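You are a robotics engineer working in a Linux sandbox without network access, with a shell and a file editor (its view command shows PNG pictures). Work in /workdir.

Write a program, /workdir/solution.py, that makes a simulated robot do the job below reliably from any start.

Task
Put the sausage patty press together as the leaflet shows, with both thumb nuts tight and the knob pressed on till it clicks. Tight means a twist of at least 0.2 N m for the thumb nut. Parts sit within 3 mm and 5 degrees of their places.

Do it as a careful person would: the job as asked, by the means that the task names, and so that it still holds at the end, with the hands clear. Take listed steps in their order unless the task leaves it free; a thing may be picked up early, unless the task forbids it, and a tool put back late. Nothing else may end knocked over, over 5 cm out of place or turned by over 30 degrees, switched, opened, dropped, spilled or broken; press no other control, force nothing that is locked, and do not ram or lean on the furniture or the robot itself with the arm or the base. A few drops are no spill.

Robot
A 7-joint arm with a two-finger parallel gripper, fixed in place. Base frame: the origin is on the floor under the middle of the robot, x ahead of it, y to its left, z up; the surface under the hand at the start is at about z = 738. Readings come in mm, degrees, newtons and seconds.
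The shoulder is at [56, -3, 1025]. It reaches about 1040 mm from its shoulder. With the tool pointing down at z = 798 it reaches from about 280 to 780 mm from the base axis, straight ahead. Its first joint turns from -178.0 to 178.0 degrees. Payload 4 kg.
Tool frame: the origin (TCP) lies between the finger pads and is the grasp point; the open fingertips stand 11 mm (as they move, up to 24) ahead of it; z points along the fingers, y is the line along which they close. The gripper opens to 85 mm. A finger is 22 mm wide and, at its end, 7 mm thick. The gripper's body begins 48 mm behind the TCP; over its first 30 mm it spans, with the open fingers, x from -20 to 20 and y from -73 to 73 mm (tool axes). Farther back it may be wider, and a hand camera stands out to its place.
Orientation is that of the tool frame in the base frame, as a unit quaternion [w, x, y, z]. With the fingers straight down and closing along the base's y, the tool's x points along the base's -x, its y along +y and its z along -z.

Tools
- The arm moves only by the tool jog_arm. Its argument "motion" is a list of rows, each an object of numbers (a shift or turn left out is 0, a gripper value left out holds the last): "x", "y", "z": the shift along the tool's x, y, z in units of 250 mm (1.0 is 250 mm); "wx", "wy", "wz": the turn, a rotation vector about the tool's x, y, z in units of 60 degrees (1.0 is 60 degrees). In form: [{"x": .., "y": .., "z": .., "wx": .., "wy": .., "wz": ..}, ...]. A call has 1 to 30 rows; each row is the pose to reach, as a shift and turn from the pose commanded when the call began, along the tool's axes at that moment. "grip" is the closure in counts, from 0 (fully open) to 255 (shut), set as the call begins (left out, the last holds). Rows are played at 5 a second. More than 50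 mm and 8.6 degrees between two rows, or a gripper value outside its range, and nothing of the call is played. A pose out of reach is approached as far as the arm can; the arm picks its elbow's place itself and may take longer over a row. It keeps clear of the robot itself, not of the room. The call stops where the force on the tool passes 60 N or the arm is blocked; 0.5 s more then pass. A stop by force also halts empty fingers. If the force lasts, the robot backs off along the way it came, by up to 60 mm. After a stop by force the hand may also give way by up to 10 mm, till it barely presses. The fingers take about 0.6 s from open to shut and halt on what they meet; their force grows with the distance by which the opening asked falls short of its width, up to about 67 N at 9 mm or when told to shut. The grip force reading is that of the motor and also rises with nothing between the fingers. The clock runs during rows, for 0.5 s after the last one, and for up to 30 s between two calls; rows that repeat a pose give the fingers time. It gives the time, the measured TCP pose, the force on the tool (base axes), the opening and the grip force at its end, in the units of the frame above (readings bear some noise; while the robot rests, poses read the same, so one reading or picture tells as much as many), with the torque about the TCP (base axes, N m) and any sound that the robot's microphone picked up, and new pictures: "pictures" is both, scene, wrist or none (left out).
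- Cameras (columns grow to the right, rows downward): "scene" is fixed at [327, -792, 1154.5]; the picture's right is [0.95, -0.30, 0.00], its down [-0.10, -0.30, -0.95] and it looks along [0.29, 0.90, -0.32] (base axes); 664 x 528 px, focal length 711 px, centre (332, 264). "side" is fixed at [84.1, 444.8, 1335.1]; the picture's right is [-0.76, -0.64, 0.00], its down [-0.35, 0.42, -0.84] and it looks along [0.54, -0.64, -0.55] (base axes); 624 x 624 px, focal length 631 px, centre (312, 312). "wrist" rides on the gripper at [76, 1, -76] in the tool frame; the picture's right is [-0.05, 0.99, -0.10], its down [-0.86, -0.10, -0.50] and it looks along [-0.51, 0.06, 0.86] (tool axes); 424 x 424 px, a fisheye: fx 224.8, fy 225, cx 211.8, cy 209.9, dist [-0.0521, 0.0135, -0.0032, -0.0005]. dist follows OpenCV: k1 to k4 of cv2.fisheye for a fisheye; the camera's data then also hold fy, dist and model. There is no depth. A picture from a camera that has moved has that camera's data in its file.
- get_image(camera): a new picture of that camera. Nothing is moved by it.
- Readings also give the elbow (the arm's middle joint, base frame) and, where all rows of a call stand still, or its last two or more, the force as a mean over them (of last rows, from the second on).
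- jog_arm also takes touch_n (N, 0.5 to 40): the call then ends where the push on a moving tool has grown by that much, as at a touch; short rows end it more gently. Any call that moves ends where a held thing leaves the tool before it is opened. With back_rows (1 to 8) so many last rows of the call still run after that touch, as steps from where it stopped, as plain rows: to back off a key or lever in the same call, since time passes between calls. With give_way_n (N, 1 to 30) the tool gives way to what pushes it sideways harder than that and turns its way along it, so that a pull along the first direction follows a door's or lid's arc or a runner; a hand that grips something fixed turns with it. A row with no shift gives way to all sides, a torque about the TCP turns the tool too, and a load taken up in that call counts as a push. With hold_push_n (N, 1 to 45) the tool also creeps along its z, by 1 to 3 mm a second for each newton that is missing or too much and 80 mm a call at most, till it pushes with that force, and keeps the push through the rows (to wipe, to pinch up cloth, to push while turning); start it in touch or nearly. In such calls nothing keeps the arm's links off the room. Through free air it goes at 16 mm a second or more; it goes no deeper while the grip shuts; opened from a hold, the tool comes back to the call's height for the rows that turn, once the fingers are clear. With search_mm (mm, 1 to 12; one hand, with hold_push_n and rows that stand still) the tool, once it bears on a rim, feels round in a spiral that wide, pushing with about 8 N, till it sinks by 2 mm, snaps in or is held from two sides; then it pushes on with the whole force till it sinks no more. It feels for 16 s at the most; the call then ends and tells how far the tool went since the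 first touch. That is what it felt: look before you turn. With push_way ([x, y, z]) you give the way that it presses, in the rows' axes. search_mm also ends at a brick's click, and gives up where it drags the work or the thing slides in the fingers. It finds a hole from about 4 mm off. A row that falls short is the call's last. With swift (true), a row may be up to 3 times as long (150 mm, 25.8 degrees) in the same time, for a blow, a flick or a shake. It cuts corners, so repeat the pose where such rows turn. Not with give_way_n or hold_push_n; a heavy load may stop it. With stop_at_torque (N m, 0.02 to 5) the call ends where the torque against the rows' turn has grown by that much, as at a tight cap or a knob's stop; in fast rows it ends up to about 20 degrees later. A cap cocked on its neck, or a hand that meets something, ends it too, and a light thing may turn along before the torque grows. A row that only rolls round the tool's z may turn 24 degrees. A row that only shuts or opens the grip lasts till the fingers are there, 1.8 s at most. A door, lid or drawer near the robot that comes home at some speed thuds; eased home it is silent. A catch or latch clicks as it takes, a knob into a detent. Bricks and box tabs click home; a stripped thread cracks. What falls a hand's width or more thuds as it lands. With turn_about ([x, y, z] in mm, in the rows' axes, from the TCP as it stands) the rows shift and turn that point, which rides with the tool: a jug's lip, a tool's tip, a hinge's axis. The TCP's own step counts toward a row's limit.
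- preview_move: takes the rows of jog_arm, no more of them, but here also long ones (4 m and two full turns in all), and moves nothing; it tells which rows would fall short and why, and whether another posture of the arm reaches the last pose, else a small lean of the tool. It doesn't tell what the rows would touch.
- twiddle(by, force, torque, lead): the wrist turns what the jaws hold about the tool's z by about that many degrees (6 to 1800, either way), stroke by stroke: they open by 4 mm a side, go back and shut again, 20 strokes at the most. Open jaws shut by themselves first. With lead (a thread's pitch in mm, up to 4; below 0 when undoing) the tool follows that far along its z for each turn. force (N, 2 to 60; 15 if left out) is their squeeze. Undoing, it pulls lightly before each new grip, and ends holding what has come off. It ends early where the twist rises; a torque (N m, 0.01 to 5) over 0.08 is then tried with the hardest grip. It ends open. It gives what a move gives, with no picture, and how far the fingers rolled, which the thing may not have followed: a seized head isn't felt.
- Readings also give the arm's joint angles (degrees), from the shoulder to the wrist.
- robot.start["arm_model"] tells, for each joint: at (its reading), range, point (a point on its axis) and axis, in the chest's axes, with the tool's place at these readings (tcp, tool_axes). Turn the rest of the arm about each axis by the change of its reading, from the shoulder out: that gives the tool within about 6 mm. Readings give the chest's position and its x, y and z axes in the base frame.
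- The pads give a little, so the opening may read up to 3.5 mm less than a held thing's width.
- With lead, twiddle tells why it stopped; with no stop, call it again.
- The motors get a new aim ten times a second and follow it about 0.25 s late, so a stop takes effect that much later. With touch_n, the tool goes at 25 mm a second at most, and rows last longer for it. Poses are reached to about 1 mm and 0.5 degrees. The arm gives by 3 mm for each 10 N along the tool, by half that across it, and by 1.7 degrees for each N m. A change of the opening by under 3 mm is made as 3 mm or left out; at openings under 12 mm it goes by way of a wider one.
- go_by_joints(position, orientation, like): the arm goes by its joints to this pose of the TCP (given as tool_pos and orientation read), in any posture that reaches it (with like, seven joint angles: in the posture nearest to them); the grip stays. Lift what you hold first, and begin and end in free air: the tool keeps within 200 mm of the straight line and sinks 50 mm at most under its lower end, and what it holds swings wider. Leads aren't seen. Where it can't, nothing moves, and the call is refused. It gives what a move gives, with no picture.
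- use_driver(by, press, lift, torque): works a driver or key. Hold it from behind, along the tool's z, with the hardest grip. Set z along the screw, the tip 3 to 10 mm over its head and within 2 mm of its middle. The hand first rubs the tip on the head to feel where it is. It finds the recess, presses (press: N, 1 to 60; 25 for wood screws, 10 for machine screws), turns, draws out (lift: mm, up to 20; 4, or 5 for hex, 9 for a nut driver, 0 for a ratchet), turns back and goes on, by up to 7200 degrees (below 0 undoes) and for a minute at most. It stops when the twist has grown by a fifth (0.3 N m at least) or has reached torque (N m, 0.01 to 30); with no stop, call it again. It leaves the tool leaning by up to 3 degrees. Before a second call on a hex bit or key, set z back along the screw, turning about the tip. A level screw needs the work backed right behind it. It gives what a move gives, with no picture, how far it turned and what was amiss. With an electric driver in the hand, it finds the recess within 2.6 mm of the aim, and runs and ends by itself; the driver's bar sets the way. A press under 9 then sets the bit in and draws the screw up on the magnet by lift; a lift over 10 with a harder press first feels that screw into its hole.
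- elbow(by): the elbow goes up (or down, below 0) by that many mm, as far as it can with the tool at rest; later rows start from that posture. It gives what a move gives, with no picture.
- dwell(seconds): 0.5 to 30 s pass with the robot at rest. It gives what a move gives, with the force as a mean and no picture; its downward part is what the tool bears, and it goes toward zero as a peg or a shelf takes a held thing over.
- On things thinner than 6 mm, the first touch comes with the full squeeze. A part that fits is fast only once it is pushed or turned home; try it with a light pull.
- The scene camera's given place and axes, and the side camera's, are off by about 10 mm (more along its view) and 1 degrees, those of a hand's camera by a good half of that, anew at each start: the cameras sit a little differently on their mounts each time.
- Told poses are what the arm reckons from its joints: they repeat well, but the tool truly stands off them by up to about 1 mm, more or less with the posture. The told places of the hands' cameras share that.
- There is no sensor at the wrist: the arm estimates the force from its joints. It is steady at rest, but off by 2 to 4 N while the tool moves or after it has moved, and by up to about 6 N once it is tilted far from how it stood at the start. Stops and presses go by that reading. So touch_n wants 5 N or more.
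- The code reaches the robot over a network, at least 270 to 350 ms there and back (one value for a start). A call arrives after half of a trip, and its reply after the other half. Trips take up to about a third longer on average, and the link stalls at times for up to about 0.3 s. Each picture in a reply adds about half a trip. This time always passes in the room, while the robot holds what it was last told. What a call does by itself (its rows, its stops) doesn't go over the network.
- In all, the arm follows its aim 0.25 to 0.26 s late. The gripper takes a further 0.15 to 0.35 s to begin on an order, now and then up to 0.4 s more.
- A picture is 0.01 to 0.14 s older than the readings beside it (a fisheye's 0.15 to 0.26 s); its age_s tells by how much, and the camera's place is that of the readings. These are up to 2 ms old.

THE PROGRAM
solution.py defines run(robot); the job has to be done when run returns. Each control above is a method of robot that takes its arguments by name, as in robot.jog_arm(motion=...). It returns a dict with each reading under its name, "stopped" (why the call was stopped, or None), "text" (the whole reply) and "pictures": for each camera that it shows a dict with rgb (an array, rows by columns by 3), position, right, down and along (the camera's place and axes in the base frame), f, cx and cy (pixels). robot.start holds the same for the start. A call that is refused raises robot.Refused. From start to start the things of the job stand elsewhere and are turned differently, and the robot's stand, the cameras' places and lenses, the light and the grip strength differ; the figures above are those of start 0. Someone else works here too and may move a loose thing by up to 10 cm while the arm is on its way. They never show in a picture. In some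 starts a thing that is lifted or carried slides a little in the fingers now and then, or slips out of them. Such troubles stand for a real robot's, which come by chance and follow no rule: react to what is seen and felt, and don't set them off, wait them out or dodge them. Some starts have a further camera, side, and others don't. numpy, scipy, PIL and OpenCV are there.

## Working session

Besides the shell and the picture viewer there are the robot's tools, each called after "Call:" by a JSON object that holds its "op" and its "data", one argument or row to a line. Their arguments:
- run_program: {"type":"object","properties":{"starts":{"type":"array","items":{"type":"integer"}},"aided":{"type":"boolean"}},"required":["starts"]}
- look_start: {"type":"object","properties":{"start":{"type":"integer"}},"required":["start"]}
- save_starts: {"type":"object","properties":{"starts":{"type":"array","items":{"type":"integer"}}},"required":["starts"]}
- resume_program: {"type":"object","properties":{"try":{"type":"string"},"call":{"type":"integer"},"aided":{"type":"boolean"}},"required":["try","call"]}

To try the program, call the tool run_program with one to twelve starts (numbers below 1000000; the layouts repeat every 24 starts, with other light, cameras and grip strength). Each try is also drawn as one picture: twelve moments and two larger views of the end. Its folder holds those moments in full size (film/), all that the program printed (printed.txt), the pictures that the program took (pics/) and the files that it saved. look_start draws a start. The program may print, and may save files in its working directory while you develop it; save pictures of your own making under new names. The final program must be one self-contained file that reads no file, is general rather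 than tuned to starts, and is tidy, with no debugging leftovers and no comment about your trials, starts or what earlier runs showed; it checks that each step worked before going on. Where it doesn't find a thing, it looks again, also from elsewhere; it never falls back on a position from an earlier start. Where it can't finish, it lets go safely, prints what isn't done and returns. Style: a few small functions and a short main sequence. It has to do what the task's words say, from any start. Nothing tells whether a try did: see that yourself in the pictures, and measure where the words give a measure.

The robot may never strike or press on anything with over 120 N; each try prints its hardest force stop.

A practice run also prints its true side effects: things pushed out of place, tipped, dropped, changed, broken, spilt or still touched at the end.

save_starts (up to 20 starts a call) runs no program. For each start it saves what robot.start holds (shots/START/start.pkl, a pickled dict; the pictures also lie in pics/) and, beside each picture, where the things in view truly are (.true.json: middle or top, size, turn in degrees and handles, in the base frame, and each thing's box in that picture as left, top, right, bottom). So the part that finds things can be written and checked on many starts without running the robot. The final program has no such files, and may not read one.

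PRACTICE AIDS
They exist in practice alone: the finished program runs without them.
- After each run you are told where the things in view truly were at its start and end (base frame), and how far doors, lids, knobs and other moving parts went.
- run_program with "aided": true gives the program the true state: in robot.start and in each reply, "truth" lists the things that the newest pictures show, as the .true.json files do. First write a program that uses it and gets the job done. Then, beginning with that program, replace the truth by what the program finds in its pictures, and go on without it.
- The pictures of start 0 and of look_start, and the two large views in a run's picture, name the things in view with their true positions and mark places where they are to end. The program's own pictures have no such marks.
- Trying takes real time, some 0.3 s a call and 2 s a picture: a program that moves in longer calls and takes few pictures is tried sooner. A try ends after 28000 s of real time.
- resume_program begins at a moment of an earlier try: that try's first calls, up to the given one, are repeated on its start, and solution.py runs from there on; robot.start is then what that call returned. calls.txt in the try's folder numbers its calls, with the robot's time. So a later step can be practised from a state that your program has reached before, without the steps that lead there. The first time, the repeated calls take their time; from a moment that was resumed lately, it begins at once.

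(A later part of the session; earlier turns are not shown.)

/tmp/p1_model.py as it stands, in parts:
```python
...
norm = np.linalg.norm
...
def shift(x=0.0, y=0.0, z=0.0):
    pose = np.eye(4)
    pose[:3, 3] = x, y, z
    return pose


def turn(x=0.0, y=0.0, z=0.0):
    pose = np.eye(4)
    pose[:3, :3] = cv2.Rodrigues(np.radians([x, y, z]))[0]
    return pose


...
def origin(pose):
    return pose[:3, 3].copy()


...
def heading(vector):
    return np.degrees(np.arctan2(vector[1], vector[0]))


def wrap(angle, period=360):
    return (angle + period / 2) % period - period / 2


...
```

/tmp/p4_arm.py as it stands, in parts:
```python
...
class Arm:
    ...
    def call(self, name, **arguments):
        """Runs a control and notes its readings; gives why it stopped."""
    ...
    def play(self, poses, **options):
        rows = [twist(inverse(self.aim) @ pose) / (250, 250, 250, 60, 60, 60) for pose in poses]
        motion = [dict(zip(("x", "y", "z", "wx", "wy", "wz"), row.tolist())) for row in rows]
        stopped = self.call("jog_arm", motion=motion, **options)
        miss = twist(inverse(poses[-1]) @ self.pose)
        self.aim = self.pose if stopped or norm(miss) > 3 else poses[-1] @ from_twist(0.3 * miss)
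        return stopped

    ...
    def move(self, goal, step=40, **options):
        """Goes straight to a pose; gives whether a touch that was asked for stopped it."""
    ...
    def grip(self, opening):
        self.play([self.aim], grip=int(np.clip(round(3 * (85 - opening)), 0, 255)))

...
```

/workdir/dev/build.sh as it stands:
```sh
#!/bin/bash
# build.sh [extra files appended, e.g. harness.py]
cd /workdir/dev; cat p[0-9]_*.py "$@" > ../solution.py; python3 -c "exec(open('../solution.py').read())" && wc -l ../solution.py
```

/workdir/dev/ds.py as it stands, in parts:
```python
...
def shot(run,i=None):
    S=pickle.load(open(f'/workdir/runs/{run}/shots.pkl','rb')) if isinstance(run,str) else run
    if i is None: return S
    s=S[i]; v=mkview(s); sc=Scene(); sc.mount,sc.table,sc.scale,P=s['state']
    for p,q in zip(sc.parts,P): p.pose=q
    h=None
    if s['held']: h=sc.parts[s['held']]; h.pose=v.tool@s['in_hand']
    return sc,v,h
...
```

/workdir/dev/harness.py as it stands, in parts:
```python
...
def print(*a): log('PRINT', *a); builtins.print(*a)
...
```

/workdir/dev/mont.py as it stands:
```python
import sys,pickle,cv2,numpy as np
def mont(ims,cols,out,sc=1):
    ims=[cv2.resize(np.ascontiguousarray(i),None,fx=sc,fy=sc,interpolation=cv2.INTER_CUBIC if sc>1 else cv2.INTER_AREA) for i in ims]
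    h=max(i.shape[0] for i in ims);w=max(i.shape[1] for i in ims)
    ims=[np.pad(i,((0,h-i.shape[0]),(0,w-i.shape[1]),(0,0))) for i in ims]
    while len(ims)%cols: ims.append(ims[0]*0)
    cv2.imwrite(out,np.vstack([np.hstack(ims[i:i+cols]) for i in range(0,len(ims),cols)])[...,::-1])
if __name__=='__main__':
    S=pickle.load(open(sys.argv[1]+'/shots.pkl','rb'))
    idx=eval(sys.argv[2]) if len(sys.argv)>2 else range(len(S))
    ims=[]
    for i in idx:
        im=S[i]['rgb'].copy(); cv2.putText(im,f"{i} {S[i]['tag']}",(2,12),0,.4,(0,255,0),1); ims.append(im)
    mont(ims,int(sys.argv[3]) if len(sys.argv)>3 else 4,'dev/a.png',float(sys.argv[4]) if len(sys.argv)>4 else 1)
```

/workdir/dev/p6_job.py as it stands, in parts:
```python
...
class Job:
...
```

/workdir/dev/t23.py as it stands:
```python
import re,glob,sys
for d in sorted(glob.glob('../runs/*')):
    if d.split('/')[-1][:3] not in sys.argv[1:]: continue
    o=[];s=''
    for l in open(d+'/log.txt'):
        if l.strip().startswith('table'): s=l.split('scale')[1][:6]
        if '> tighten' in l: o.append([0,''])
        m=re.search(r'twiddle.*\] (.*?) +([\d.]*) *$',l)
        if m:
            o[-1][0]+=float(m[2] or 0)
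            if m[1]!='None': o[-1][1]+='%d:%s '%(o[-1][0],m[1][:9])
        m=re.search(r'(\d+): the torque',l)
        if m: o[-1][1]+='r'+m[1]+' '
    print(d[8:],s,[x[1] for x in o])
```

```bash
cd /workdir/dev && grep -n -E "> (tighten|last_stroke|put_on|search)|twiddle|hold_push|PRINT" ../runs/027_start1031/log.txt | cut -c1-260 | head -70
```

```text
11: > put_on grooved disc call 29
25: > put_on patty ring call 53
38: > put_on plunger call 77
51: > put_on cross bar call 101
64: > put_on first thumb nut call 125
78: > tighten first thumb nut call 149
80:  #155 twiddle t 325 {'by': 720, 'force': 15, 'torque': 0.15, 'lead': 1.25} [493.6, 106.8, 866.6] F [-2.9, -1.6, 0.0] T [0.19, -0.46, -0.03] gap 42.0 j [  43.5   53.2 -150.3] None  720.0 
81:  #158 twiddle t 382 {'by': 720, 'force': 15, 'torque': 0.15, 'lead': 1.25} [494.1, 106.6, 866.8] F [0.6, -1.6, -2.3] T [0.25, 0.1, -0.14] gap 42.0 j [  44.3   53.3 -149.9] None  720.0 
82:  #161 twiddle t 457 {'by': 720, 'force': 15, 'torque': 0.15, 'lead': 1.25} [495.2, 106.5, 866.6] F [-1.6, -1.5, -0.9] T [0.12, -0.23, -0.06] gap 42.0 j [ 13.5  48.2 -54.3] None  720.0 
83:  #164 twiddle t 482 {'by': 720, 'force': 15, 'torque': 0.15, 'lead': 1.25} [493.0, 105.5, 869.5] F [-0.9, -0.4, -0.1] T [0.02, -0.09, -0.02] gap 42.0 j [ 11.2  48.4 -47.5] the twist at the wrist rose to the torque asked for  56.0 
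84:  > last_stroke call 166
86:   #168 jog_arm t 489 {'hold_push_n': 15} [494.1, 105.9, 867.5] F [-4.0, -3.8, 14.5] T [0.16, 0.16, 0.0] gap 28.0 j [-3.9 48.2 -1.1] None   
87:   #169 jog_arm t 498 {'hold_push_n': 15, 'stop_at_torque': 0.3} [495.8, 108.3, 867.1] F [-0.8, -2.4, 16.6] T [0.4, -0.22, 0.12] gap 28.0 j [  2.4  47.5 -20.3] None   
88:   #170 jog_arm t 500 {'hold_push_n': 15} [495.8, 108.3, 867.0] F [-1.3, -2.1, 16.0] T [0.16, -0.2, -0.06] gap 28.0 j [  2.5  47.5 -20.6] None   
89:   #171 jog_arm t 501 {'hold_push_n': 15} [495.8, 108.3, 867.0] F [0.0, -1.2, 14.4] T [0.15, -0.2, 0.31] gap 28.0 j [  2.7  47.5 -21. ] None   
90:  #177 twiddle t 531 {'by': 720, 'force': 15, 'torque': 0.15, 'lead': 1.25} [492.9, 108.1, 869.0] F [-1.4, -0.2, -0.2] T [0.29, -0.17, -0.04] gap 43.2 j [ 11.3  49.  -46.4] the twist at the wrist rose to the torque asked for  56.0 
91:  > last_stroke call 179
93:   #181 jog_arm t 538 {'hold_push_n': 15} [493.6, 106.6, 866.8] F [-3.9, -3.2, 14.2] T [0.42, 0.12, -0.14] gap 28.8 j [-3.4 47.6 -0.9] None   
94:   #182 jog_arm t 540 {'hold_push_n': 15, 'stop_at_torque': 0.3} [494.2, 107.1, 866.8] F [-1.7, -0.9, -2.1] T [0.31, -0.3, -0.34] gap 28.8 j [-2.9 47.4 -2.5] stopped in row 4: the torque grew by the amount asked   
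95:   #183 jog_arm t 542 {'hold_push_n': 15} [494.1, 107.1, 866.8] F [-6.3, -2.5, 13.4] T [0.33, -0.21, -0.23] gap 28.5 j [-2.9 47.  -2.4] None   
96:   #184 jog_arm t 545 {'hold_push_n': 15} [497.0, 107.2, 866.7] F [-2.9, -1.4, 16.2] T [-0.05, -0.13, 0.25] gap 28.8 j [ -0.2  46.9 -10.4] None   
97: > put_on second thumb nut call 187
106:  PRINT Trying again: the held thing left the tool.
109:  > search second thumb nut call 204
125:   > search base call 239
129:  PRINT Trying again: the base was not where it had been.
134:  > search second thumb nut call 261
168:  PRINT Trying again: the second thumb nut does not go onto its seat.
173:  > search second thumb nut call 338
184:   > search second thumb nut call 370
217:  PRINT Trying again: the second thumb nut does not go onto its seat.
222:  > search second thumb nut call 447
256:  PRINT Trying again: the second thumb nut does not go onto its seat.
261:  > search second thumb nut call 524
296:  PRINT Trying again: the second thumb nut does not go onto its seat.
301:  > search second thumb nut call 601
314:  PRINT Trying again: the held thing left the tool.
317:  > search second thumb nut call 634
335:  > search second thumb nut call 672
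354:  > search second thumb nut call 710
386:  PRINT Trying again: the second thumb nut does not go onto its seat.
391:  > search second thumb nut call 787
425:  PRINT Trying again: the second thumb nut does not go onto its seat.
430:  > search second thumb nut call 864
464:  PRINT Trying again: the second thumb nut does not go onto its seat.
469:  PRINT Trying again: the held thing left the tool.
472:  > search second thumb nut call 942
506:  PRINT Trying again: the second thumb nut does not go onto its seat.
507: PRINT Not done: the second thumb nut could not be put on. Parts not on the press: second thumb nut, knob.
```

```bash
cd /workdir/dev && sed -n 76,135p ../runs/027_start1031/log.txt | cut -c1-240; sed -n 148,190p ../runs/027_start1031/calls.txt | cut -c1-200
```

```text
   #145 jog_arm t 263 {'touch_n': 7} [493.3, 107.0, 873.4] F [-2.0, -1.8, -0.2] T [0.24, -0.34, -0.06] gap 28.5 j [-10.9  48.8  -6.4] stopped in row 6: the force on the tool changed by as much a   
   settle first thumb nut v38 0.76->0.80 d(tool) [0.6 0.  0. ] rot 0.0  
 > tighten first thumb nut call 149
  settle base v39 0.73->0.75 d(tool) [ 0.2 -0.3 -0. ] rot 0.2  
  #155 twiddle t 325 {'by': 720, 'force': 15, 'torque': 0.15, 'lead': 1.25} [493.6, 106.8, 866.6] F [-2.9, -1.6, 0.0] T [0.19, -0.46, -0.03] gap 42.0 j [  43.5   53.2 -150.3] None  720.0 
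  #158 twiddle t 382 {'by': 720, 'force': 15, 'torque': 0.15, 'lead': 1.25} [494.1, 106.6, 866.8] F [0.6, -1.6, -2.3] T [0.25, 0.1, -0.14] gap 42.0 j [  44.3   53.3 -149.9] None  720.0 
  #161 twiddle t 457 {'by': 720, 'force': 15, 'torque': 0.15, 'lead': 1.25} [495.2, 106.5, 866.6] F [-1.6, -1.5, -0.9] T [0.12, -0.23, -0.06] gap 42.0 j [ 13.5  48.2 -54.3] None  720.0 
  #164 twiddle t 482 {'by': 720, 'force': 15, 'torque': 0.15, 'lead': 1.25} [493.0, 105.5, 869.5] F [-0.9, -0.4, -0.1] T [0.02, -0.09, -0.02] gap 42.0 j [ 11.2  48.4 -47.5] the twist at the wrist rose to the torque asked for  56.0 
  > last_stroke call 166
   #167 jog_arm t 487 {'grip': 255} [494.2, 105.7, 867.6] F [-0.4, -2.2, 0.1] T [-0.23, -0.06, -0.05] gap 28.0 j [-3.8 48.4 -1.1] None   
   #168 jog_arm t 489 {'hold_push_n': 15} [494.1, 105.9, 867.5] F [-4.0, -3.8, 14.5] T [0.16, 0.16, 0.0] gap 28.0 j [-3.9 48.2 -1.1] None   
   #169 jog_arm t 498 {'hold_push_n': 15, 'stop_at_torque': 0.3} [495.8, 108.3, 867.1] F [-0.8, -2.4, 16.6] T [0.4, -0.22, 0.12] gap 28.0 j [  2.4  47.5 -20.3] None   
   #170 jog_arm t 500 {'hold_push_n': 15} [495.8, 108.3, 867.0] F [-1.3, -2.1, 16.0] T [0.16, -0.2, -0.06] gap 28.0 j [  2.5  47.5 -20.6] None   
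   #171 jog_arm t 501 {'hold_push_n': 15} [495.8, 108.3, 867.0] F [0.0, -1.2, 14.4] T [0.15, -0.2, 0.31] gap 28.0 j [  2.7  47.5 -21. ] None   
  #177 twiddle t 531 {'by': 720, 'force': 15, 'torque': 0.15, 'lead': 1.25} [492.9, 108.1, 869.0] F [-1.4, -0.2, -0.2] T [0.29, -0.17, -0.04] gap 43.2 j [ 11.3  49.  -46.4] the twist at the wrist rose to the torque asked for  56.0 
  > last_stroke call 179
   #180 jog_arm t 536 {'grip': 255} [493.7, 106.6, 866.8] F [0.2, -2.1, -1.0] T [0.46, -0.1, -0.17] gap 28.8 j [-3.4 47.9 -0.9] None   
   #181 jog_arm t 538 {'hold_push_n': 15} [493.6, 106.6, 866.8] F [-3.9, -3.2, 14.2] T [0.42, 0.12, -0.14] gap 28.8 j [-3.4 47.6 -0.9] None   
   #182 jog_arm t 540 {'hold_push_n': 15, 'stop_at_torque': 0.3} [494.2, 107.1, 866.8] F [-1.7, -0.9, -2.1] T [0.31, -0.3, -0.34] gap 28.8 j [-2.9 47.4 -2.5] stopped in row 4: the torque grew by the amount asked   
   #183 jog_arm t 542 {'hold_push_n': 15} [494.1, 107.1, 866.8] F [-6.3, -2.5, 13.4] T [0.33, -0.21, -0.23] gap 28.5 j [-2.9 47.  -2.4] None   
   #184 jog_arm t 545 {'hold_push_n': 15} [497.0, 107.2, 866.7] F [-2.9, -1.4, 16.2] T [-0.05, -0.13, 0.25] gap 28.8 j [ -0.2  46.9 -10.4] None   
 > put_on second thumb nut call 187
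  > pick second thumb nut call 187
   settle second thumb nut v40 0.69->0.69 d(tool) [-0.5  0.3  0. ] rot 0.0  
   #194 jog_arm t 568 {'grip': 255} [545.4, 377.2, 775.7] F [-3.7, 0.3, -1.5] T [-0.18, -0.4, -0.21] gap 28.8 j [  19.2   58.8 -115.9] None   
   settle second thumb nut v41 0.72->0.73 d(tool) [0.5 0.3 0. ] rot 0.0  
   settle second thumb nut v41 0.18->0.18 d(tool) [-1.8  0.1  0. ] rot 0.0  
   settle second thumb nut v42 0.83->0.85 d(tool) [-0.7 -0.2 -0. ] rot 0.0  | was 
  > insert call 199
   #200 jog_arm t 577 {} [550.2, 284.3, 927.8] F [-0.9, -1.7, 0.1] T [0.14, -0.07, -0.17] gap 0.0 j [  6.6  69.7 -52.5] stopped in row 10: the held thing left the tool thud  
  PRINT Trying again: the held thing left the tool.
  > let_go call 200
   #202 jog_arm t 579 {'grip': 255} [550.7, 284.2, 927.9] F [-1.4, -0.8, 0.7] T [0.07, -0.08, -0.12] gap 0.0 j [  6.6  69.9 -52.6] None   
  > search second thumb nut call 204
   sight second thumb nut v44 2s 2.68(0.81) [541 319 757] t0; 2.39(0.61) [541 320 757] t180; TRUE []
   sight second thumb nut v44 2s TRUE []
   settle second thumb nut v44 0.00->0.02 d(tool) [ 2.8 -0.   0.8] rot 0.0  
   sight second thumb nut v48 1s 3.05(0.90) [541 319 757] t0; 2.55(0.61) [541 319 757] t180; TRUE []
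   settle second thumb nut v48 0.91->0.91 d(tool) [-0. -0. -0.] rot 0.0  
   settle second thumb nut v48 0.62->0.63 d(tool) [-0.2 -0.1 -0. ] rot 0.0  
  > pick second thumb nut call 223
   settle second thumb nut v49 0.78->0.76 d(tool) [-0.1 -0.1  0. ] rot 0.0  
   #230 jog_arm t 639 {'grip': 255} [541.0, 319.1, 775.7] F [-0.5, 1.2, 0.8] T [-0.21, -0.02, -0.02] gap 28.8 j [-7.4 51.5  6.3] None   
   settle second thumb nut v50 0.65->0.72 d(tool) [-0.4  0.6  0. ] rot 0.0  
   settle second thumb nut v50 0.16->0.29 d(tool) [-3.1 -0.1  0. ] rot 0.0  
   settle second thumb nut v51 0.77->0.78 d(tool) [0.2 0.3 0. ] rot 0.0  | was 
  > insert call 235
   settle second thumb nut v52 0.74->0.75 d(tool) [0.3 0.1 0. ] rot 0.0  | was 
   settle base v52 -0.02->0.04 d(tool) [-3.5  5.  -0. ] rot 0.8  
   > search base call 239
    sight base v54 7s 2.47(0.18) [441  99 801] t0; TRUE []
    sight base v57 3s 2.42(0.65) [441  99 801] t0; TRUE []
    settle base v57 0.65->0.65 d(tool) [0. 0. 0.] rot 0.0  
  PRINT Trying again: the base was not where it had been.
  > let_go call 254
   #256 jog_arm t 695 {'grip': 255} [443.6, 94.3, 926.9] F [-1.5, -2.0, 2.2] T [0.42, -0.24, -0.02] gap 28.5 j [-22.8  54.5 100.8] None   
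   > set_down call 256
    #259 jog_arm t 709 {'touch_n': 7} [501.8, 279.1, 775.9] F [-1.4, -1.3, 1.6] T [0.24, -0.2, -0.13] gap 28.5 j [-0.1 43.8  0.2] stopped in row 9: the force on the tool changed by as much a   
  > search second thumb nut call 261
   sight second thumb nut v59 1s 2.96(0.87) [502 279 757] t0; 2.62(0.60) [502 279 757] t180; TRUE []
148 267.1 s dwell
149 267.4 s get_image
150 268.7 s jog_arm
151 270.1 s dwell
152 270.4 s get_image
153 272.3 s jog_arm
154 275.3 s jog_arm
155 325.2 s twiddle
156 326.2 s jog_arm
157 332.3 s jog_arm
158 381.8 s twiddle
159 382.9 s jog_arm
160 388.9 s jog_arm
161 456.7 s twiddle
162 457.8 s jog_arm
163 460.6 s jog_arm
164 482.1 s twiddle
165 483.2 s jog_arm
166 485.6 s jog_arm
167 487.3 s jog_arm
168 489.3 s jog_arm
169 497.8 s jog_arm
170 499.8 s jog_arm
171 500.9 s jog_arm
172 503.1 s jog_arm
173 504.6 s jog_arm
174 505.6 s jog_arm
175 506.7 s jog_arm
176 509.7 s jog_arm
177 530.9 s twiddle
178 531.9 s jog_arm
179 534.4 s jog_arm
180 536.3 s jog_arm
181 538.4 s jog_arm
182 540.2 s jog_arm
183 542.3 s jog_arm
184 545.3 s jog_arm
185 547.6 s jog_arm
186 549.1 s jog_arm
187 550.1 s jog_arm
188 552.0 s jog_arm
189 555.7 s jog_arm
190 557.1 s dwell
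```

View /workdir/runs/027_start1031/film.png

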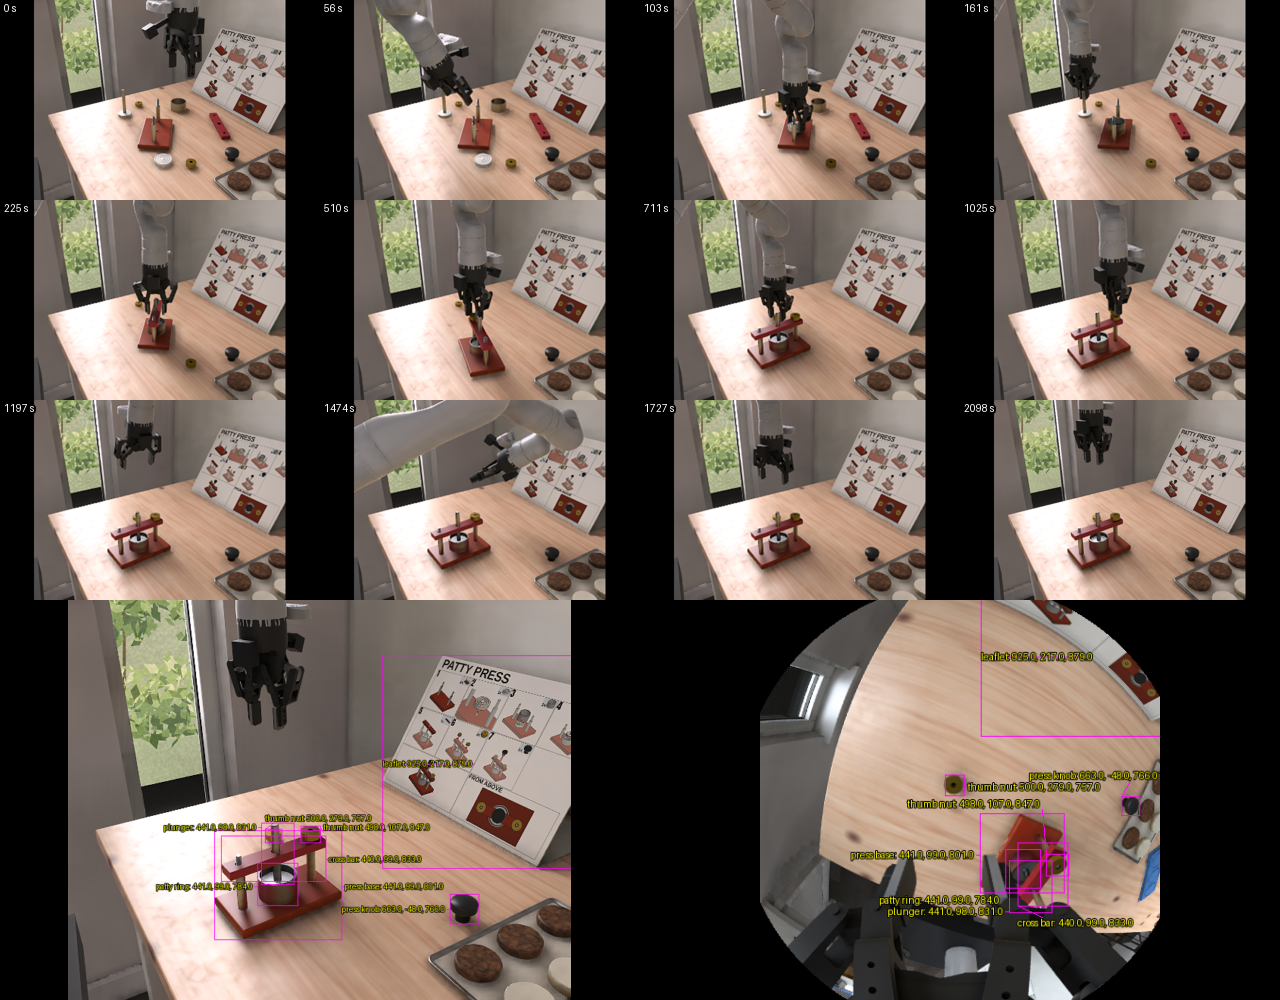

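```bash
cd /workdir/dev && cat exp_nut.py; python3 t23.py 026 027; cat > t32.py <<'E'
from ds import *
for d in sorted(glob.glob('../runs/*')):
    r=d.split('/')[-1]
    if r[:3] not in sys.argv[1:]: continue
    S=shot(r); y=[(s['tag'],heading(s['state'][3][0][:,0])) for s in S if s['state'][3][0] is not None and s['tag']!='survey']
    k=[i for i,(t,_) in enumerate(y) if t=='tighten']+[len(y)-1]
    print(r,[round(float(wrap(y[b][1]-y[a][1])),1) for a,b in zip(k,k[1:])])
E
python3 t32.py 025 026 027
```

```text
def run(robot):
    job = Job(robot); arm = job.arm; arm.call("dwell", seconds=0.5); arm.aim = arm.pose
    def nut():
        T = robot.get_image(camera="wrist")["truth"]
        n = min((t for t in T if t["name"] == "thumb nut"), key=lambda t: norm(origin(arm.pose) - t["centre"]))
        return "%d/%d" % (n["yaw"], [t["yaw"] for t in T if t["name"] == "press base"][0])
    def tz(n=8):
        r = [arm.reply["wrist_torque"][2]]
        for _ in range(n):
            arm.call("dwell", seconds=0.5); r.append(arm.reply["wrist_torque"][2])
        return "%.2f+-%.2f" % (np.mean(r), np.std(r))
    yaw = lambda: round(heading(arm.pose[:, 0]), 1)
    home = arm.aim
    print(nut(), yaw())
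    print(job.last_stroke(), nut(), yaw(), tz(), arm.pose[2, 3] - home[2, 3]); arm.grip(42); print('open', tz(0), nut())
    for i in range(2):
        arm.move(home, step=5); arm.grip(0); arm.play([arm.aim] * 6, hold_push_n=15)
        arm.play([arm.aim @ turn(z=a) for a in range(1, 7)], hold_push_n=15)
        a = tz(); arm.grip(42); print(a, tz(0), nut())
    arm.move(home, step=5); arm.grip(0); arm.play([arm.aim] * 6, hold_push_n=15)
    arm.play([arm.aim @ turn(z=-2 * a) for a in range(1, 26)], hold_push_n=15); arm.grip(42); o = [nut()]
    for i in range(7):
        arm.move(home, step=5); arm.grip(26); arm.play([arm.aim @ turn(z=a) for a in range(1, 8)]); a = tz(2); arm.grip(42); o += [nut(), a, tz(0), '|']
    print(*o)
026_start1008  0.955 ['2181:the twist r10 ', '2181:the twist r6 ']
026_start1009  0.923 ['2056:the twist r5 ', '2044:the twist r10 ']
026_start1010  0.951 ['1874:the twist r11 ', '1880:the twist r16 ']
026_start1011  0.947 ['2202:the twist r9 ', '2202:the twist ', '1:the twist r7 ']
026_start1012  0.959 ['2123:the twist r12 ', '2123:the twist r11 ']
026_start1013  0.977 ['2280:the twist r7 ', '2286:the twist 2286:the twist r4 ']
026_start1014  0.948 ['1781:the twist r21 ', '1781:the twist r3 ']
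026_start1015  0.960 ['2124:the twist ', '0:the twist r15 ', '2112:the twist ', '0:the twist r15 ']
026_start1016  0.926 ['2446:the twist r19 ', '2450:the twist ', '0:the twist r17 ']
026_start1017  0.917 ['2379:the twist r20 ', '2379:the twist r5 ']
026_start1018  0.945 ['2112:the twist r17 ', '2112:the twist r20 ']
026_start1019  0.925 ['1803:the twist r11 ', '1792:the twist r12 ']
027_start1020  0.977 ['1802:the twist r3 ', '1823:the twist r3 ']
027_start1021  0.971 ['1833:the twist r5 ', '1833:the twist r3 ']
027_start1022  0.993 []
027_start1023  0.945 ['2254:the twist r10 ', '2253:the twist r10 ']
027_start1024  0.939 ['1844:the twist r10 ', '1833:the twist r2 ']
027_start1025  0.921 ['2220:the twist r12 ', '2233:the twist r3 ']
027_start1026  0.969 ['1961:the twist r4 ', '1982:the twist r2 ']
027_start1027  0.980 ['2482:the twist r7 ', '2511:the twist r8 ']
027_start1028  0.999 ['2034:the twist r3 ', '2047:the twist r3 ']
027_start1029  0.996 ['2332:the twist r3 ', '2353:the twist r12 ']
027_start1030  0.998 ['2573:the twist r7 ', '2563:the twist r9 ']
027_start1031  0.962 ['2216:the twist 2272:the twist r4 ']
025_start2 [0.1, 0.1]
025_start20 [-2.5, -0.4]
025_start21 [0.3, -0.1]
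025_start22 [-0.6, 0.8]
025_start23 [0.1, 0.0]
025_start5 [-0.0, 0.1]
026_start1008 [-0.2, 0.1]
026_start1009 [-0.4, 0.6]
026_start1010 [0.1, -0.0]
026_start1011 [0.4, -0.1, 0.3]
026_start1012 [3.7, -2.1]
026_start1013 [-0.3, -0.0]
026_start1014 [0.3, -0.2]
026_start1015 [0.1, -0.1, -0.2, -0.1]
026_start1016 [-0.1, 0.1, -0.1]
026_start1017 [-0.3, -0.4]
026_start1018 [-0.9, 0.1]
026_start1019 [0.2, 0.2]
027_start1020 [-0.1, -0.4]
027_start1021 [-0.3, 0.8]
027_start1022 []
027_start1023 [0.0, 1.0]
027_start1024 [-0.5, -0.1]
027_start1025 [-0.5, -2.4]
027_start1026 [-0.2, 0.2]
027_start1027 [-1.2, -0.7]
027_start1028 [-0.0, -0.4]
027_start1029 [0.1, -0.5]
027_start1030 [0.0, 0.2]
027_start1031 [-50.5]
```

```bash
cd /workdir/dev && cat > exp_nut.py <<'E'

def run(robot):
    job = Job(robot); arm = job.arm; arm.call("dwell", seconds=0.5); arm.aim = arm.pose
    def nut():
        T = robot.get_image(camera="wrist")["truth"]
        n = min((t for t in T if t["name"] == "thumb nut"), key=lambda t: norm(origin(arm.pose) - t["centre"]))
        return "nut %d z%.1f/base %d" % (n["yaw"], n["centre"][2], [t["yaw"] for t in T if t["name"] == "press base"][0])
    def tz(n=8):
        r = [arm.reply["wrist_torque"][2]]
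        for _ in range(n):
            arm.call("dwell", seconds=0.5); r.append(arm.reply["wrist_torque"][2])
        return "%.2f+-%.2f" % (np.mean(r), np.std(r))
    yaw = lambda: round(heading(arm.pose[:, 0]), 1)
    home = arm.aim
    print(nut(), yaw())
    print(arm.call("twiddle", by=720, force=15, lead=1.25), arm.reply.get('fingers rolled'), nut(), arm.reply['clock'])
    print(arm.reply['text'])
    for push in (15, 30, 30):
        arm.grip(42); arm.move(shift(z=-2) @ home, step=5); arm.grip(0); arm.play([arm.aim] * 8, hold_push_n=push)
        b = tz(); z = arm.pose[2, 3]
        arm.play([arm.aim @ turn(z=a) for a in range(1, 11)], hold_push_n=push)
        a = tz(); f = arm.reply['ft_force']; z2 = arm.pose[2, 3]; arm.grip(42); print(push, b, a, tz(0), nut(), f, z, z2, arm.pose[2, 3])
E
./build.sh exp_nut.py
```

```text
1150 ../solution.py
```

Call:
{"op": "resume_program", "data": {
  "try": "runs/027_start1031",
  "call": 160,
  "aided": true
}}

```text
start 1031: the program ran to its end; ended at 567 s after 78 calls; force stops 0; side effects: the hand isn't clear of press bridge; picture: runs/028_start1031/film.png
truly, at the start (base frame, mm): press base middle [523.0, 157.0, 801.0], turned 59.0 degrees; grooved disc middle [483.0, 24.0, 755.0], turned -108.0 degrees; patty ring middle [673.0, 284.0, 766.0], turned 1.0 degrees; plunger middle [472.0, 329.0, 801.0], turned 66.0 degrees; cross bar middle [736.0, 110.0, 756.0], turned 71.0 degrees; thumb nut middle [546.0, 376.0, 757.0], turned 113.0 degrees; thumb nut middle [544.0, -25.0, 757.0], turned 42.0 degrees; press knob middle [663.0, -48.0, 766.0], turned -87.0 degrees; sausage patty middle [615.0, -137.0, 760.0], turned -149.0 degrees; sausage patty middle [691.0, -129.0, 760.0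], turned -79.0 degrees; small sheet pan middle [695.0, -167.0, 753.0], turned -84.0 degrees; biscuit bottom middle [623.0, -215.0, 760.0], turned -174.0 degrees; sausage patty middle [768.0, -120.0, 760.0], turned -9.0 degrees; biscuit bottom middle [700.0, -206.0, 760.0], turned -104.0 degrees; biscuit bottom middle [776.0, -198.0, 760.0], turned -34.0 degrees
truly, at the end (base frame, mm): press base middle [544.0, 78.0, 801.0], turned -30.0 degrees; grooved disc middle [545.0, 78.0, 772.0], turned 132.0 degrees; patty ring middle [544.0, 78.0, 784.0], turned -90.0 degrees; plunger middle [545.0, 78.0, 831.0], turned -40.0 degrees; cross bar middle [545.0, 78.0, 833.0], turned -30.0 degrees; thumb nut middle [546.0, 376.0, 757.0], turned 113.0 degrees; thumb nut middle [494.0, 107.0, 847.0], turned -8.0 degrees; press knob middle [663.0, -48.0, 766.0], turned -87.0 degrees; sausage patty middle [615.0, -137.0, 760.0], turned -149.0 degrees; sausage patty middle [691.0, -129.0, 760.0], turned -79.0 degrees; small sheet pan middle [695.0, -167.0, 753.0], turned -84.0 degrees; biscuit bottom middle [623.0, -215.0, 760.0], turned -174.0 degrees; sausage patty middle [768.0, -120.0, 760.0], turned -9.0 degrees; biscuit bottom middle [700.0, -206.0, 760.0], turned -104.0 degrees; biscuit bottom middle [776.0, -198.0, 760.0], turned -34.0 degrees; leaflet middle [925.0, 217.0, 879.0], turned -84.0 degrees
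nut 3 z849.0/base 59 15.1
 713.0 nut -6 z847.0/base -29 456.5
clock: 456.5
tool_pos: [493.4, 107.1, 867.3]
orientation: [-0.007, -0.661, 0.75, 0.0]
ft_force: [-1.1, -1.0, -2.2]
mean force: [-1.02, -1.11, -1.98]
wrist_torque: [0.06, -0.21, 0.01]
finger_gap: 42.8
grasp_force: 0.0
joint angles: [32.0, 32.3, 26.7, 101.6, -17.5, 51.0, -94.8]
elbow: [256.1, 115.0, 1378.9]
chest position: [0.1, -0.0, 1024.7]
chest axes: [[1.0, 0.0, 0.0], [0.0, 1.0, 0.0], [0.0, 0.0, 1.0]]
fingers rolled: 713.0
strokes: 7
15 -0.27+-0.15 -0.04+-0.18 -0.24+-0.00 nut -9 z847.0/base -31 [-0.5, -0.1, 11.7] 866.8 866.4 866.4
30 -0.19+-0.05 0.12+-0.08 -0.02+-0.00 nut -8 z847.0/base -30 [-6.5, -2.9, 28.7] 866.4 863.6 863.6
30 -0.17+-0.09 0.09+-0.10 -0.05+-0.00 nut -8 z847.0/base -30 [-9.8, -2.1, 29.9] 866.2 863.3 863.3
```

```bash
cd /workdir/dev && python3 - <<'E'
s=open('exp_nut.py').read()
i=s.index('    print(arm.call("twiddle"')
s=s[:i]+'''    print(arm.call("twiddle", by=590, force=15, lead=1.25), arm.reply.get('fingers rolled'), nut(), arm.reply['clock'])
    for push, n, d in ((0, 12, 6), (30, 10, 4), (30, 8, -4)):
        arm.grip(42); arm.move(shift(z=-2) @ home, step=5); arm.grip(0); k = dict(hold_push_n=push) if push else {}
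        arm.play([arm.aim] * 8, **k); print('push', push, tz(), nut(), yaw())
        for i in range(n):
            arm.play([arm.aim @ turn(z=a * np.sign(d)) for a in range(1, abs(d) + 1)], **k)
            print('  ', tz(), nut(), yaw(), arm.reply['ft_force'][2])
        arm.grip(42); print('open', tz(0), nut())
'''
open('exp_nut.py','w').write(s)
E
./build.sh exp_nut.py
```

```text
1151 ../solution.py
```

Call:
{"op": "resume_program", "data": {
  "try": "runs/027_start1031",
  "call": 160,
  "aided": true
}}

```text
start 1031: the program ran to its end; ended at 899 s after 350 calls; force stops 0; side effects: the hand isn't clear of press bridge; press nut1 was turned back after it was tightened; picture: runs/029_start1031/film.png
truly, at the start (base frame, mm): press base middle [523.0, 157.0, 801.0], turned 59.0 degrees; grooved disc middle [483.0, 24.0, 755.0], turned -108.0 degrees; patty ring middle [673.0, 284.0, 766.0], turned 1.0 degrees; plunger middle [472.0, 329.0, 801.0], turned 66.0 degrees; cross bar middle [736.0, 110.0, 756.0], turned 71.0 degrees; thumb nut middle [546.0, 376.0, 757.0], turned 113.0 degrees; thumb nut middle [544.0, -25.0, 757.0], turned 42.0 degrees; press knob middle [663.0, -48.0, 766.0], turned -87.0 degrees; sausage patty middle [615.0, -137.0, 760.0], turned -149.0 degrees; sausage patty middle [691.0, -129.0, 760.0], turned -79.0 degrees; small sheet pan middle [695.0, -167.0, 753.0], turned -84.0 degrees; biscuit bottom middle [623.0, -215.0, 760.0], turned -174.0 degrees; sausage patty middle [768.0, -120.0, 760.0], turned -9.0 degrees; biscuit bottom middle [700.0, -206.0, 760.0], turned -104.0 degrees; biscuit bottom middle [776.0, -198.0, 760.0], turned -34.0 degrees
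truly, at the end (base frame, mm): press base middle [559.0, 116.0, 801.0], turned 7.0 degrees; patty ring middle [559.0, 116.0, 784.0], turned -53.0 degrees; plunger middle [559.0, 117.0, 831.0], turned -4.0 degrees; cross bar middle [560.0, 117.0, 833.0], turned 7.0 degrees; thumb nut middle [546.0, 376.0, 757.0], turned 113.0 degrees; thumb nut middle [501.0, 110.0, 847.0], turned 55.0 degrees; press knob middle [663.0, -48.0, 766.0], turned -87.0 degrees; sausage patty middle [615.0, -137.0, 760.0], turned -149.0 degrees; sausage patty middle [691.0, -129.0, 760.0], turned -79.0 degrees; small sheet pan middle [695.0, -167.0, 753.0], turned -84.0 degrees; biscuit bottom middle [623.0, -215.0, 760.0], turned -174.0 degrees; sausage patty middle [768.0, -120.0, 760.0], turned -9.0 degrees; biscuit bottom middle [700.0, -206.0, 760.0], turned -104.0 degrees; biscuit bottom middle [776.0, -198.0, 760.0], turned -34.0 degrees; leaflet middle [925.0, 217.0, 879.0], turned -84.0 degrees
nut 3 z849.0/base 59 15.1
 590.0 nut 132 z847.0/base 59 438.8
push 0 -0.05+-0.00 nut 132 z847.0/base 59 15.3
   -0.10+-0.01 nut 126 z847.0/base 59 9.5 -1.0
   -0.21+-0.00 nut 120 z847.0/base 59 3.2 -0.4
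   -0.07+-0.00 nut 114 z847.0/base 59 -2.5 -0.2
   -0.15+-0.00 nut 108 z847.0/base 59 -8.6 -0.6
   -0.12+-0.02 nut 102 z847.0/base 60 -14.6 -1.0
   -0.07+-0.11 nut 96 z847.0/base 59 -20.7 0.1
   0.06+-0.07 nut 89 z847.0/base 59 -26.7 -1.0
   -0.01+-0.12 nut 83 z847.0/base 56 -32.5 1.1
   -0.06+-0.13 nut 76 z847.0/base 51 -38.5 0.0
   0.06+-0.07 nut 69 z847.0/base 44 -44.7 0.2
   -0.09+-0.11 nut 63 z847.0/base 38 -50.8 0.2
   -0.02+-0.09 nut 56 z847.0/base 32 -56.8 0.0
open -0.07+-0.00 nut 56 z847.0/base 32
push 30 -0.04+-0.03 nut 57 z847.0/base 32 14.6
   0.08+-0.08 nut 56 z847.0/base 32 11.1 29.5
   0.00+-0.05 nut 55 z847.0/base 32 7.1 25.1
   0.14+-0.12 nut 52 z847.0/base 31 3.3 29.8
   0.07+-0.32 nut 49 z847.0/base 29 -0.7 28.5
   0.17+-0.37 nut 44 z847.0/base 24 -4.7 27.7
   0.08+-0.36 nut 40 z847.0/base 19 -8.8 31.7
   0.21+-0.23 nut 35 z847.0/base 15 -12.9 33.5
   0.05+-0.28 nut 31 z847.0/base 10 -16.8 32.2
   0.02+-0.22 nut 27 z847.0/base 6 -20.7 27.5
   -0.01+-0.24 nut 23 z847.0/base 2 -24.8 26.4
open -0.14+-0.00 nut 23 z847.0/base 2
push 30 -0.20+-0.05 nut 23 z847.0/base 2 15.1
   -0.29+-0.11 nut 27 z847.0/base 3 18.8 28.6
   -0.16+-0.06 nut 31 z847.0/base 3 23.1 29.0
   -0.17+-0.07 nut 35 z847.0/base 3 27.1 29.0
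   -0.14+-0.04 nut 39 z847.0/base 3 30.7 29.3
   -0.24+-0.03 nut 43 z847.0/base 3 34.9 30.3
   -0.22+-0.04 nut 47 z847.0/base 4 38.6 29.3
   -0.25+-0.05 nut 51 z847.0/base 5 42.6 29.2
   -0.19+-0.04 nut 55 z847.0/base 7 46.5 29.0
open 0.02+-0.00 nut 55 z847.0/base 7
```

```bash
cd /workdir/dev && python3 - <<'E'
s=open('exp_nut.py').read()
i=s.index('    print(arm.call("twiddle"')
s=s[:i]+'''    def tw(**k):
        arm.grip(42); arm.move(home, step=5)
        print(k, arm.call("twiddle", force=15, **k), arm.reply.get('fingers rolled'), nut(), arm.reply['clock'])
    tw(by=720, lead=1.25, torque=0.05)
    tw(by=-90, lead=-1.25)
    tw(by=200, lead=1.25, torque=0.08)
    for push in (25, 25):
        arm.grip(42); arm.move(shift(z=-2) @ home, step=5); arm.grip(0); k = dict(hold_push_n=push)
        arm.play([arm.aim] * 8, **k)
        arm.play([arm.aim @ turn(z=15)] * 2, **k)
        print('  ', tz(), nut(), yaw(), arm.reply['ft_force'])
        arm.grip(42); print('open', tz(0), nut())
'''
open('exp_nut.py','w').write(s)
E
./build.sh exp_nut.py
```

```text
1155 ../solution.py
```

Call:
{"op": "resume_program", "data": {
  "try": "runs/027_start1031",
  "call": 160,
  "aided": true
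}}

```text
start 1031: the program ran to its end; ended at 531 s after 48 calls; force stops 0; side effects: the hand isn't clear of press bridge; picture: runs/030_start1031/film.png
truly, at the start (base frame, mm): press base middle [523.0, 157.0, 801.0], turned 59.0 degrees; grooved disc middle [483.0, 24.0, 755.0], turned -108.0 degrees; patty ring middle [673.0, 284.0, 766.0], turned 1.0 degrees; plunger middle [472.0, 329.0, 801.0], turned 66.0 degrees; cross bar middle [736.0, 110.0, 756.0], turned 71.0 degrees; thumb nut middle [546.0, 376.0, 757.0], turned 113.0 degrees; thumb nut middle [544.0, -25.0, 757.0], turned 42.0 degrees; press knob middle [663.0, -48.0, 766.0], turned -87.0 degrees; sausage patty middle [615.0, -137.0, 760.0], turned -149.0 degrees; sausage patty middle [691.0, -129.0, 760.0], turned -79.0 degrees; small sheet pan middle [695.0, -167.0, 753.0], turned -84.0 degrees; biscuit bottom middle [623.0, -215.0, 760.0], turned -174.0 degrees; sausage patty middle [768.0, -120.0, 760.0], turned -9.0 degrees; biscuit bottom middle [700.0, -206.0, 760.0], turned -104.0 degrees; biscuit bottom middle [776.0, -198.0, 760.0], turned -34.0 degrees
truly, at the end (base frame, mm): press base middle [529.0, 155.0, 801.0], turned 54.0 degrees; patty ring middle [529.0, 155.0, 784.0], turned -5.0 degrees; plunger middle [529.0, 156.0, 831.0], turned 44.0 degrees; cross bar middle [530.0, 156.0, 833.0], turned 54.0 degrees; thumb nut middle [546.0, 376.0, 757.0], turned 113.0 degrees; thumb nut middle [495.0, 109.0, 847.0], turned 74.0 degrees; press knob middle [663.0, -48.0, 766.0], turned -87.0 degrees; sausage patty middle [615.0, -137.0, 760.0], turned -149.0 degrees; sausage patty middle [691.0, -129.0, 760.0], turned -79.0 degrees; small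 sheet pan middle [695.0, -167.0, 753.0], turned -84.0 degrees; biscuit bottom middle [623.0, -215.0, 760.0], turned -174.0 degrees; sausage patty middle [768.0, -120.0, 760.0], turned -9.0 degrees; biscuit bottom middle [700.0, -206.0, 760.0], turned -104.0 degrees; biscuit bottom middle [776.0, -198.0, 760.0], turned -34.0 degrees; leaflet middle [925.0, 217.0, 879.0], turned -84.0 degrees
nut 3 z849.0/base 59 15.1
{'by': 720, 'lead': 1.25, 'torque': 0.05} the twist at the wrist rose to the torque asked for 608.0 nut 94 z847.0/base 59 451.8
{'by': -90, 'lead': -1.25}  -90.0 nut -177 z847.0/base 59 463.0
{'by': 200, 'lead': 1.25, 'torque': 0.08} the twist at the wrist rose to the torque asked for 71.0 nut 96 z847.0/base 59 482.7
   0.09+-0.11 nut 80 z847.0/base 59 0.5 [-9.7, -3.3, 24.1]
open -0.15+-0.00 nut 80 z847.0/base 59
   -0.00+-0.26 nut 74 z847.0/base 54 0.5 [-5.8, 1.9, 25.0]
open 0.02+-0.00 nut 74 z847.0/base 54
```

```bash
cd /workdir/dev && python3 - <<'E'
s=open('exp_nut.py').read()
i=s.index('    tw(by=720')
s=s[:i]+'''    tw(by=720, lead=1.25, torque=0.08)
    rel = lambda t: (int(t.split()[1]) - int(t.split()[-1])) % 360
    arm.grip(42); arm.move(shift(z=-2) @ home, step=5); arm.grip(27)
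    for i in range(12):
        arm.play([arm.aim @ turn(z=1.5)]); t = nut()
        print('  ', tz(10), t, yaw(), arm.reply['grasp_force'])
        if rel(t) <= LIMIT: break
    arm.grip(42); print('open', tz(0), nut())
    tw(by=-120, lead=-1.25)
LIMIT = 28
'''
open('exp_nut.py','w').write(s)
E
./build.sh exp_nut.py
```

```text
1156 ../solution.py
```

Call:
{"op": "resume_program", "data": {
  "try": "runs/027_start1031",
  "call": 160,
  "aided": true
}}

```text
start 1031: the program ran to its end; ended at 546 s after 75 calls; force stops 0; side effects: the hand isn't clear of press bridge; press nut1 was turned back after it was tightened; picture: runs/031_start1031/film.png
truly, at the start (base frame, mm): press base middle [523.0, 157.0, 801.0], turned 59.0 degrees; grooved disc middle [483.0, 24.0, 755.0], turned -108.0 degrees; patty ring middle [673.0, 284.0, 766.0], turned 1.0 degrees; plunger middle [472.0, 329.0, 801.0], turned 66.0 degrees; cross bar middle [736.0, 110.0, 756.0], turned 71.0 degrees; thumb nut middle [546.0, 376.0, 757.0], turned 113.0 degrees; thumb nut middle [544.0, -25.0, 757.0], turned 42.0 degrees; press knob middle [663.0, -48.0, 766.0], turned -87.0 degrees; sausage patty middle [615.0, -137.0, 760.0], turned -149.0 degrees; sausage patty middle [691.0, -129.0, 760.0], turned -79.0 degrees; small sheet pan middle [695.0, -167.0, 753.0], turned -84.0 degrees; biscuit bottom middle [623.0, -215.0, 760.0], turned -174.0 degrees; sausage patty middle [768.0, -120.0, 760.0], turned -9.0 degrees; biscuit bottom middle [700.0, -206.0, 760.0], turned -104.0 degrees; biscuit bottom middle [776.0, -198.0, 760.0], turned -34.0 degrees
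truly, at the end (base frame, mm): press base middle [523.0, 156.0, 801.0], turned 59.0 degrees; patty ring middle [523.0, 156.0, 784.0], turned 0.0 degrees; plunger middle [523.0, 157.0, 831.0], turned 49.0 degrees; cross bar middle [524.0, 157.0, 833.0], turned 59.0 degrees; thumb nut middle [546.0, 376.0, 757.0], turned 113.0 degrees; thumb nut middle [493.0, 107.0, 847.0], turned -154.0 degrees; press knob middle [663.0, -48.0, 766.0], turned -87.0 degrees; sausage patty middle [615.0, -137.0, 760.0], turned -149.0 degrees; sausage patty middle [691.0, -129.0, 760.0], turned -79.0 degrees; small sheet pan middle [695.0, -167.0, 753.0], turned -84.0 degrees; biscuit bottom middle [623.0, -215.0, 760.0], turned -174.0 degrees; sausage patty middle [768.0, -120.0, 760.0], turned -9.0 degrees; biscuit bottom middle [700.0, -206.0, 760.0], turned -104.0 degrees; biscuit bottom middle [776.0, -198.0, 760.0], turned -34.0 degrees; leaflet middle [925.0, 217.0, 879.0], turned -84.0 degrees
nut 3 z849.0/base 59 15.1
{'by': 720, 'lead': 1.25, 'torque': 0.08} the twist at the wrist rose to the torque asked for 607.0 nut 92 z847.0/base 59 448.5
   0.09+-0.08 nut 92 z847.0/base 59 13.4 17.0
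   0.14+-0.09 nut 90 z847.0/base 59 12.2 4.4
   0.13+-0.08 nut 89 z847.0/base 59 11.1 17.5
   0.05+-0.09 nut 88 z847.0/base 59 9.8 16.6
   0.09+-0.13 nut 86 z847.0/base 59 8.1 16.8
open 0.01+-0.00 nut 86 z847.0/base 59
{'by': -120, 'lead': -1.25}  -120.0 nut -154 z847.0/base 59 544.8
```

```bash
cd /workdir/dev && python3 - <<'E'
s=open('exp_nut.py').read()
i=s.index('    tw(by=720')
s=s[:i]+'''    for i, (angles, push) in enumerate((([18] * 3, 25), ([18] * 3, 25), ([10, 20, 20, 20], 25), ([10, 20, 20, 20], 25), ([22] * 3, 25))):
        tw(by=720, lead=1.25, torque=0.08)
        arm.grip(42); arm.move(shift(z=-2) @ home, step=5); arm.grip(0); k = dict(hold_push_n=push)
        arm.play([arm.aim] * 8, **k); y = yaw()
        s = arm.play([arm.aim @ turn(z=a) for a in angles], stop_at_torque=0.3, **k)
        print('  ', angles, s[:30], nut(), round(y - yaw(), 1), arm.reply['ft_force'])
        arm.play([arm.aim] * 8, **k); arm.play([arm.aim @ turn(z=-a) for a in (20, 40, 60)], **k)
'''
open('exp_nut.py','w').write(s)
E
./build.sh exp_nut.py
```

```text
1153 ../solution.py
```

Call:
{"op": "resume_program", "data": {
  "try": "runs/027_start1031",
  "call": 160,
  "aided": true
}}

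```text
start 1031: the program ran to its end; ended at 576 s after 67 calls; force stops 0; side effects: press base is still touched; picture: runs/032_start1031/film.png
truly, at the start (base frame, mm): press base middle [523.0, 157.0, 801.0], turned 59.0 degrees; grooved disc middle [483.0, 24.0, 755.0], turned -108.0 degrees; patty ring middle [673.0, 284.0, 766.0], turned 1.0 degrees; plunger middle [472.0, 329.0, 801.0], turned 66.0 degrees; cross bar middle [736.0, 110.0, 756.0], turned 71.0 degrees; thumb nut middle [546.0, 376.0, 757.0], turned 113.0 degrees; thumb nut middle [544.0, -25.0, 757.0], turned 42.0 degrees; press knob middle [663.0, -48.0, 766.0], turned -87.0 degrees; sausage patty middle [615.0, -137.0, 760.0], turned -149.0 degrees; sausage patty middle [691.0, -129.0, 760.0], turned -79.0 degrees; small sheet pan middle [695.0, -167.0, 753.0], turned -84.0 degrees; biscuit bottom middle [623.0, -215.0, 760.0], turned -174.0 degrees; sausage patty middle [768.0, -120.0, 760.0], turned -9.0 degrees; biscuit bottom middle [700.0, -206.0, 760.0], turned -104.0 degrees; biscuit bottom middle [776.0, -198.0, 760.0], turned -34.0 degrees
truly, at the end (base frame, mm): press base middle [566.0, 172.0, 801.0], turned 66.0 degrees; patty ring middle [566.0, 172.0, 784.0], turned 6.0 degrees; plunger middle [565.0, 172.0, 831.0], turned 51.0 degrees; cross bar middle [566.0, 172.0, 833.0], turned 66.0 degrees; thumb nut middle [546.0, 376.0, 757.0], turned 113.0 degrees; thumb nut middle [543.0, 119.0, 847.0], turned 117.0 degrees; press knob middle [663.0, -48.0, 766.0], turned -87.0 degrees; sausage patty middle [615.0, -137.0, 760.0], turned -149.0 degrees; sausage patty middle [691.0, -129.0, 760.0], turned -79.0 degrees; small sheet pan middle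 [695.0, -167.0, 753.0], turned -84.0 degrees; biscuit bottom middle [623.0, -215.0, 760.0], turned -174.0 degrees; sausage patty middle [768.0, -120.0, 760.0], turned -9.0 degrees; biscuit bottom middle [700.0, -206.0, 760.0], turned -104.0 degrees; biscuit bottom middle [776.0, -198.0, 760.0], turned -34.0 degrees; leaflet middle [925.0, 217.0, 879.0], turned -84.0 degrees
nut 3 z849.0/base 59 15.1
{'by': 720, 'lead': 1.25, 'torque': 0.08} the twist at the wrist rose to the torque asked for 607.0 nut 92 z847.0/base 59 451.8
   [18, 18, 18] stopped in row 2: the torque g nut 83 z847.0/base 60 8.2 [-1.8, -4.2, 0.4]
{'by': 720, 'lead': 1.25, 'torque': 0.08} the twist at the wrist rose to the torque asked for 32.0 nut 61 z847.0/base 28 488.5
   [18, 18, 18] stopped in row 2: the torque g nut 55 z847.0/base 28 7.6 [-1.0, -4.2, 0.0]
{'by': 720, 'lead': 1.25, 'torque': 0.08} the jaws are shut, and hold nothing 0.0 nut 95 z847.0/base 34 512.1
   [10, 20, 20, 20]  nut 96 z847.0/base 34 19.4 [-8.2, 3.1, 25.0]
{'by': 720, 'lead': 1.25, 'torque': 0.08} the jaws are shut, and hold nothing 0.0 nut 94 z847.0/base 43 536.0
   [10, 20, 20, 20]  nut 94 z847.0/base 43 20.0 [-0.8, -0.6, 1.1]
{'by': 720, 'lead': 1.25, 'torque': 0.08} the jaws are shut, and hold nothing 0.0 nut 117 z847.0/base 66 561.4
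   [22, 22, 22]  nut 117 z847.0/base 66 22.0 [-0.7, -0.4, -0.6]
```

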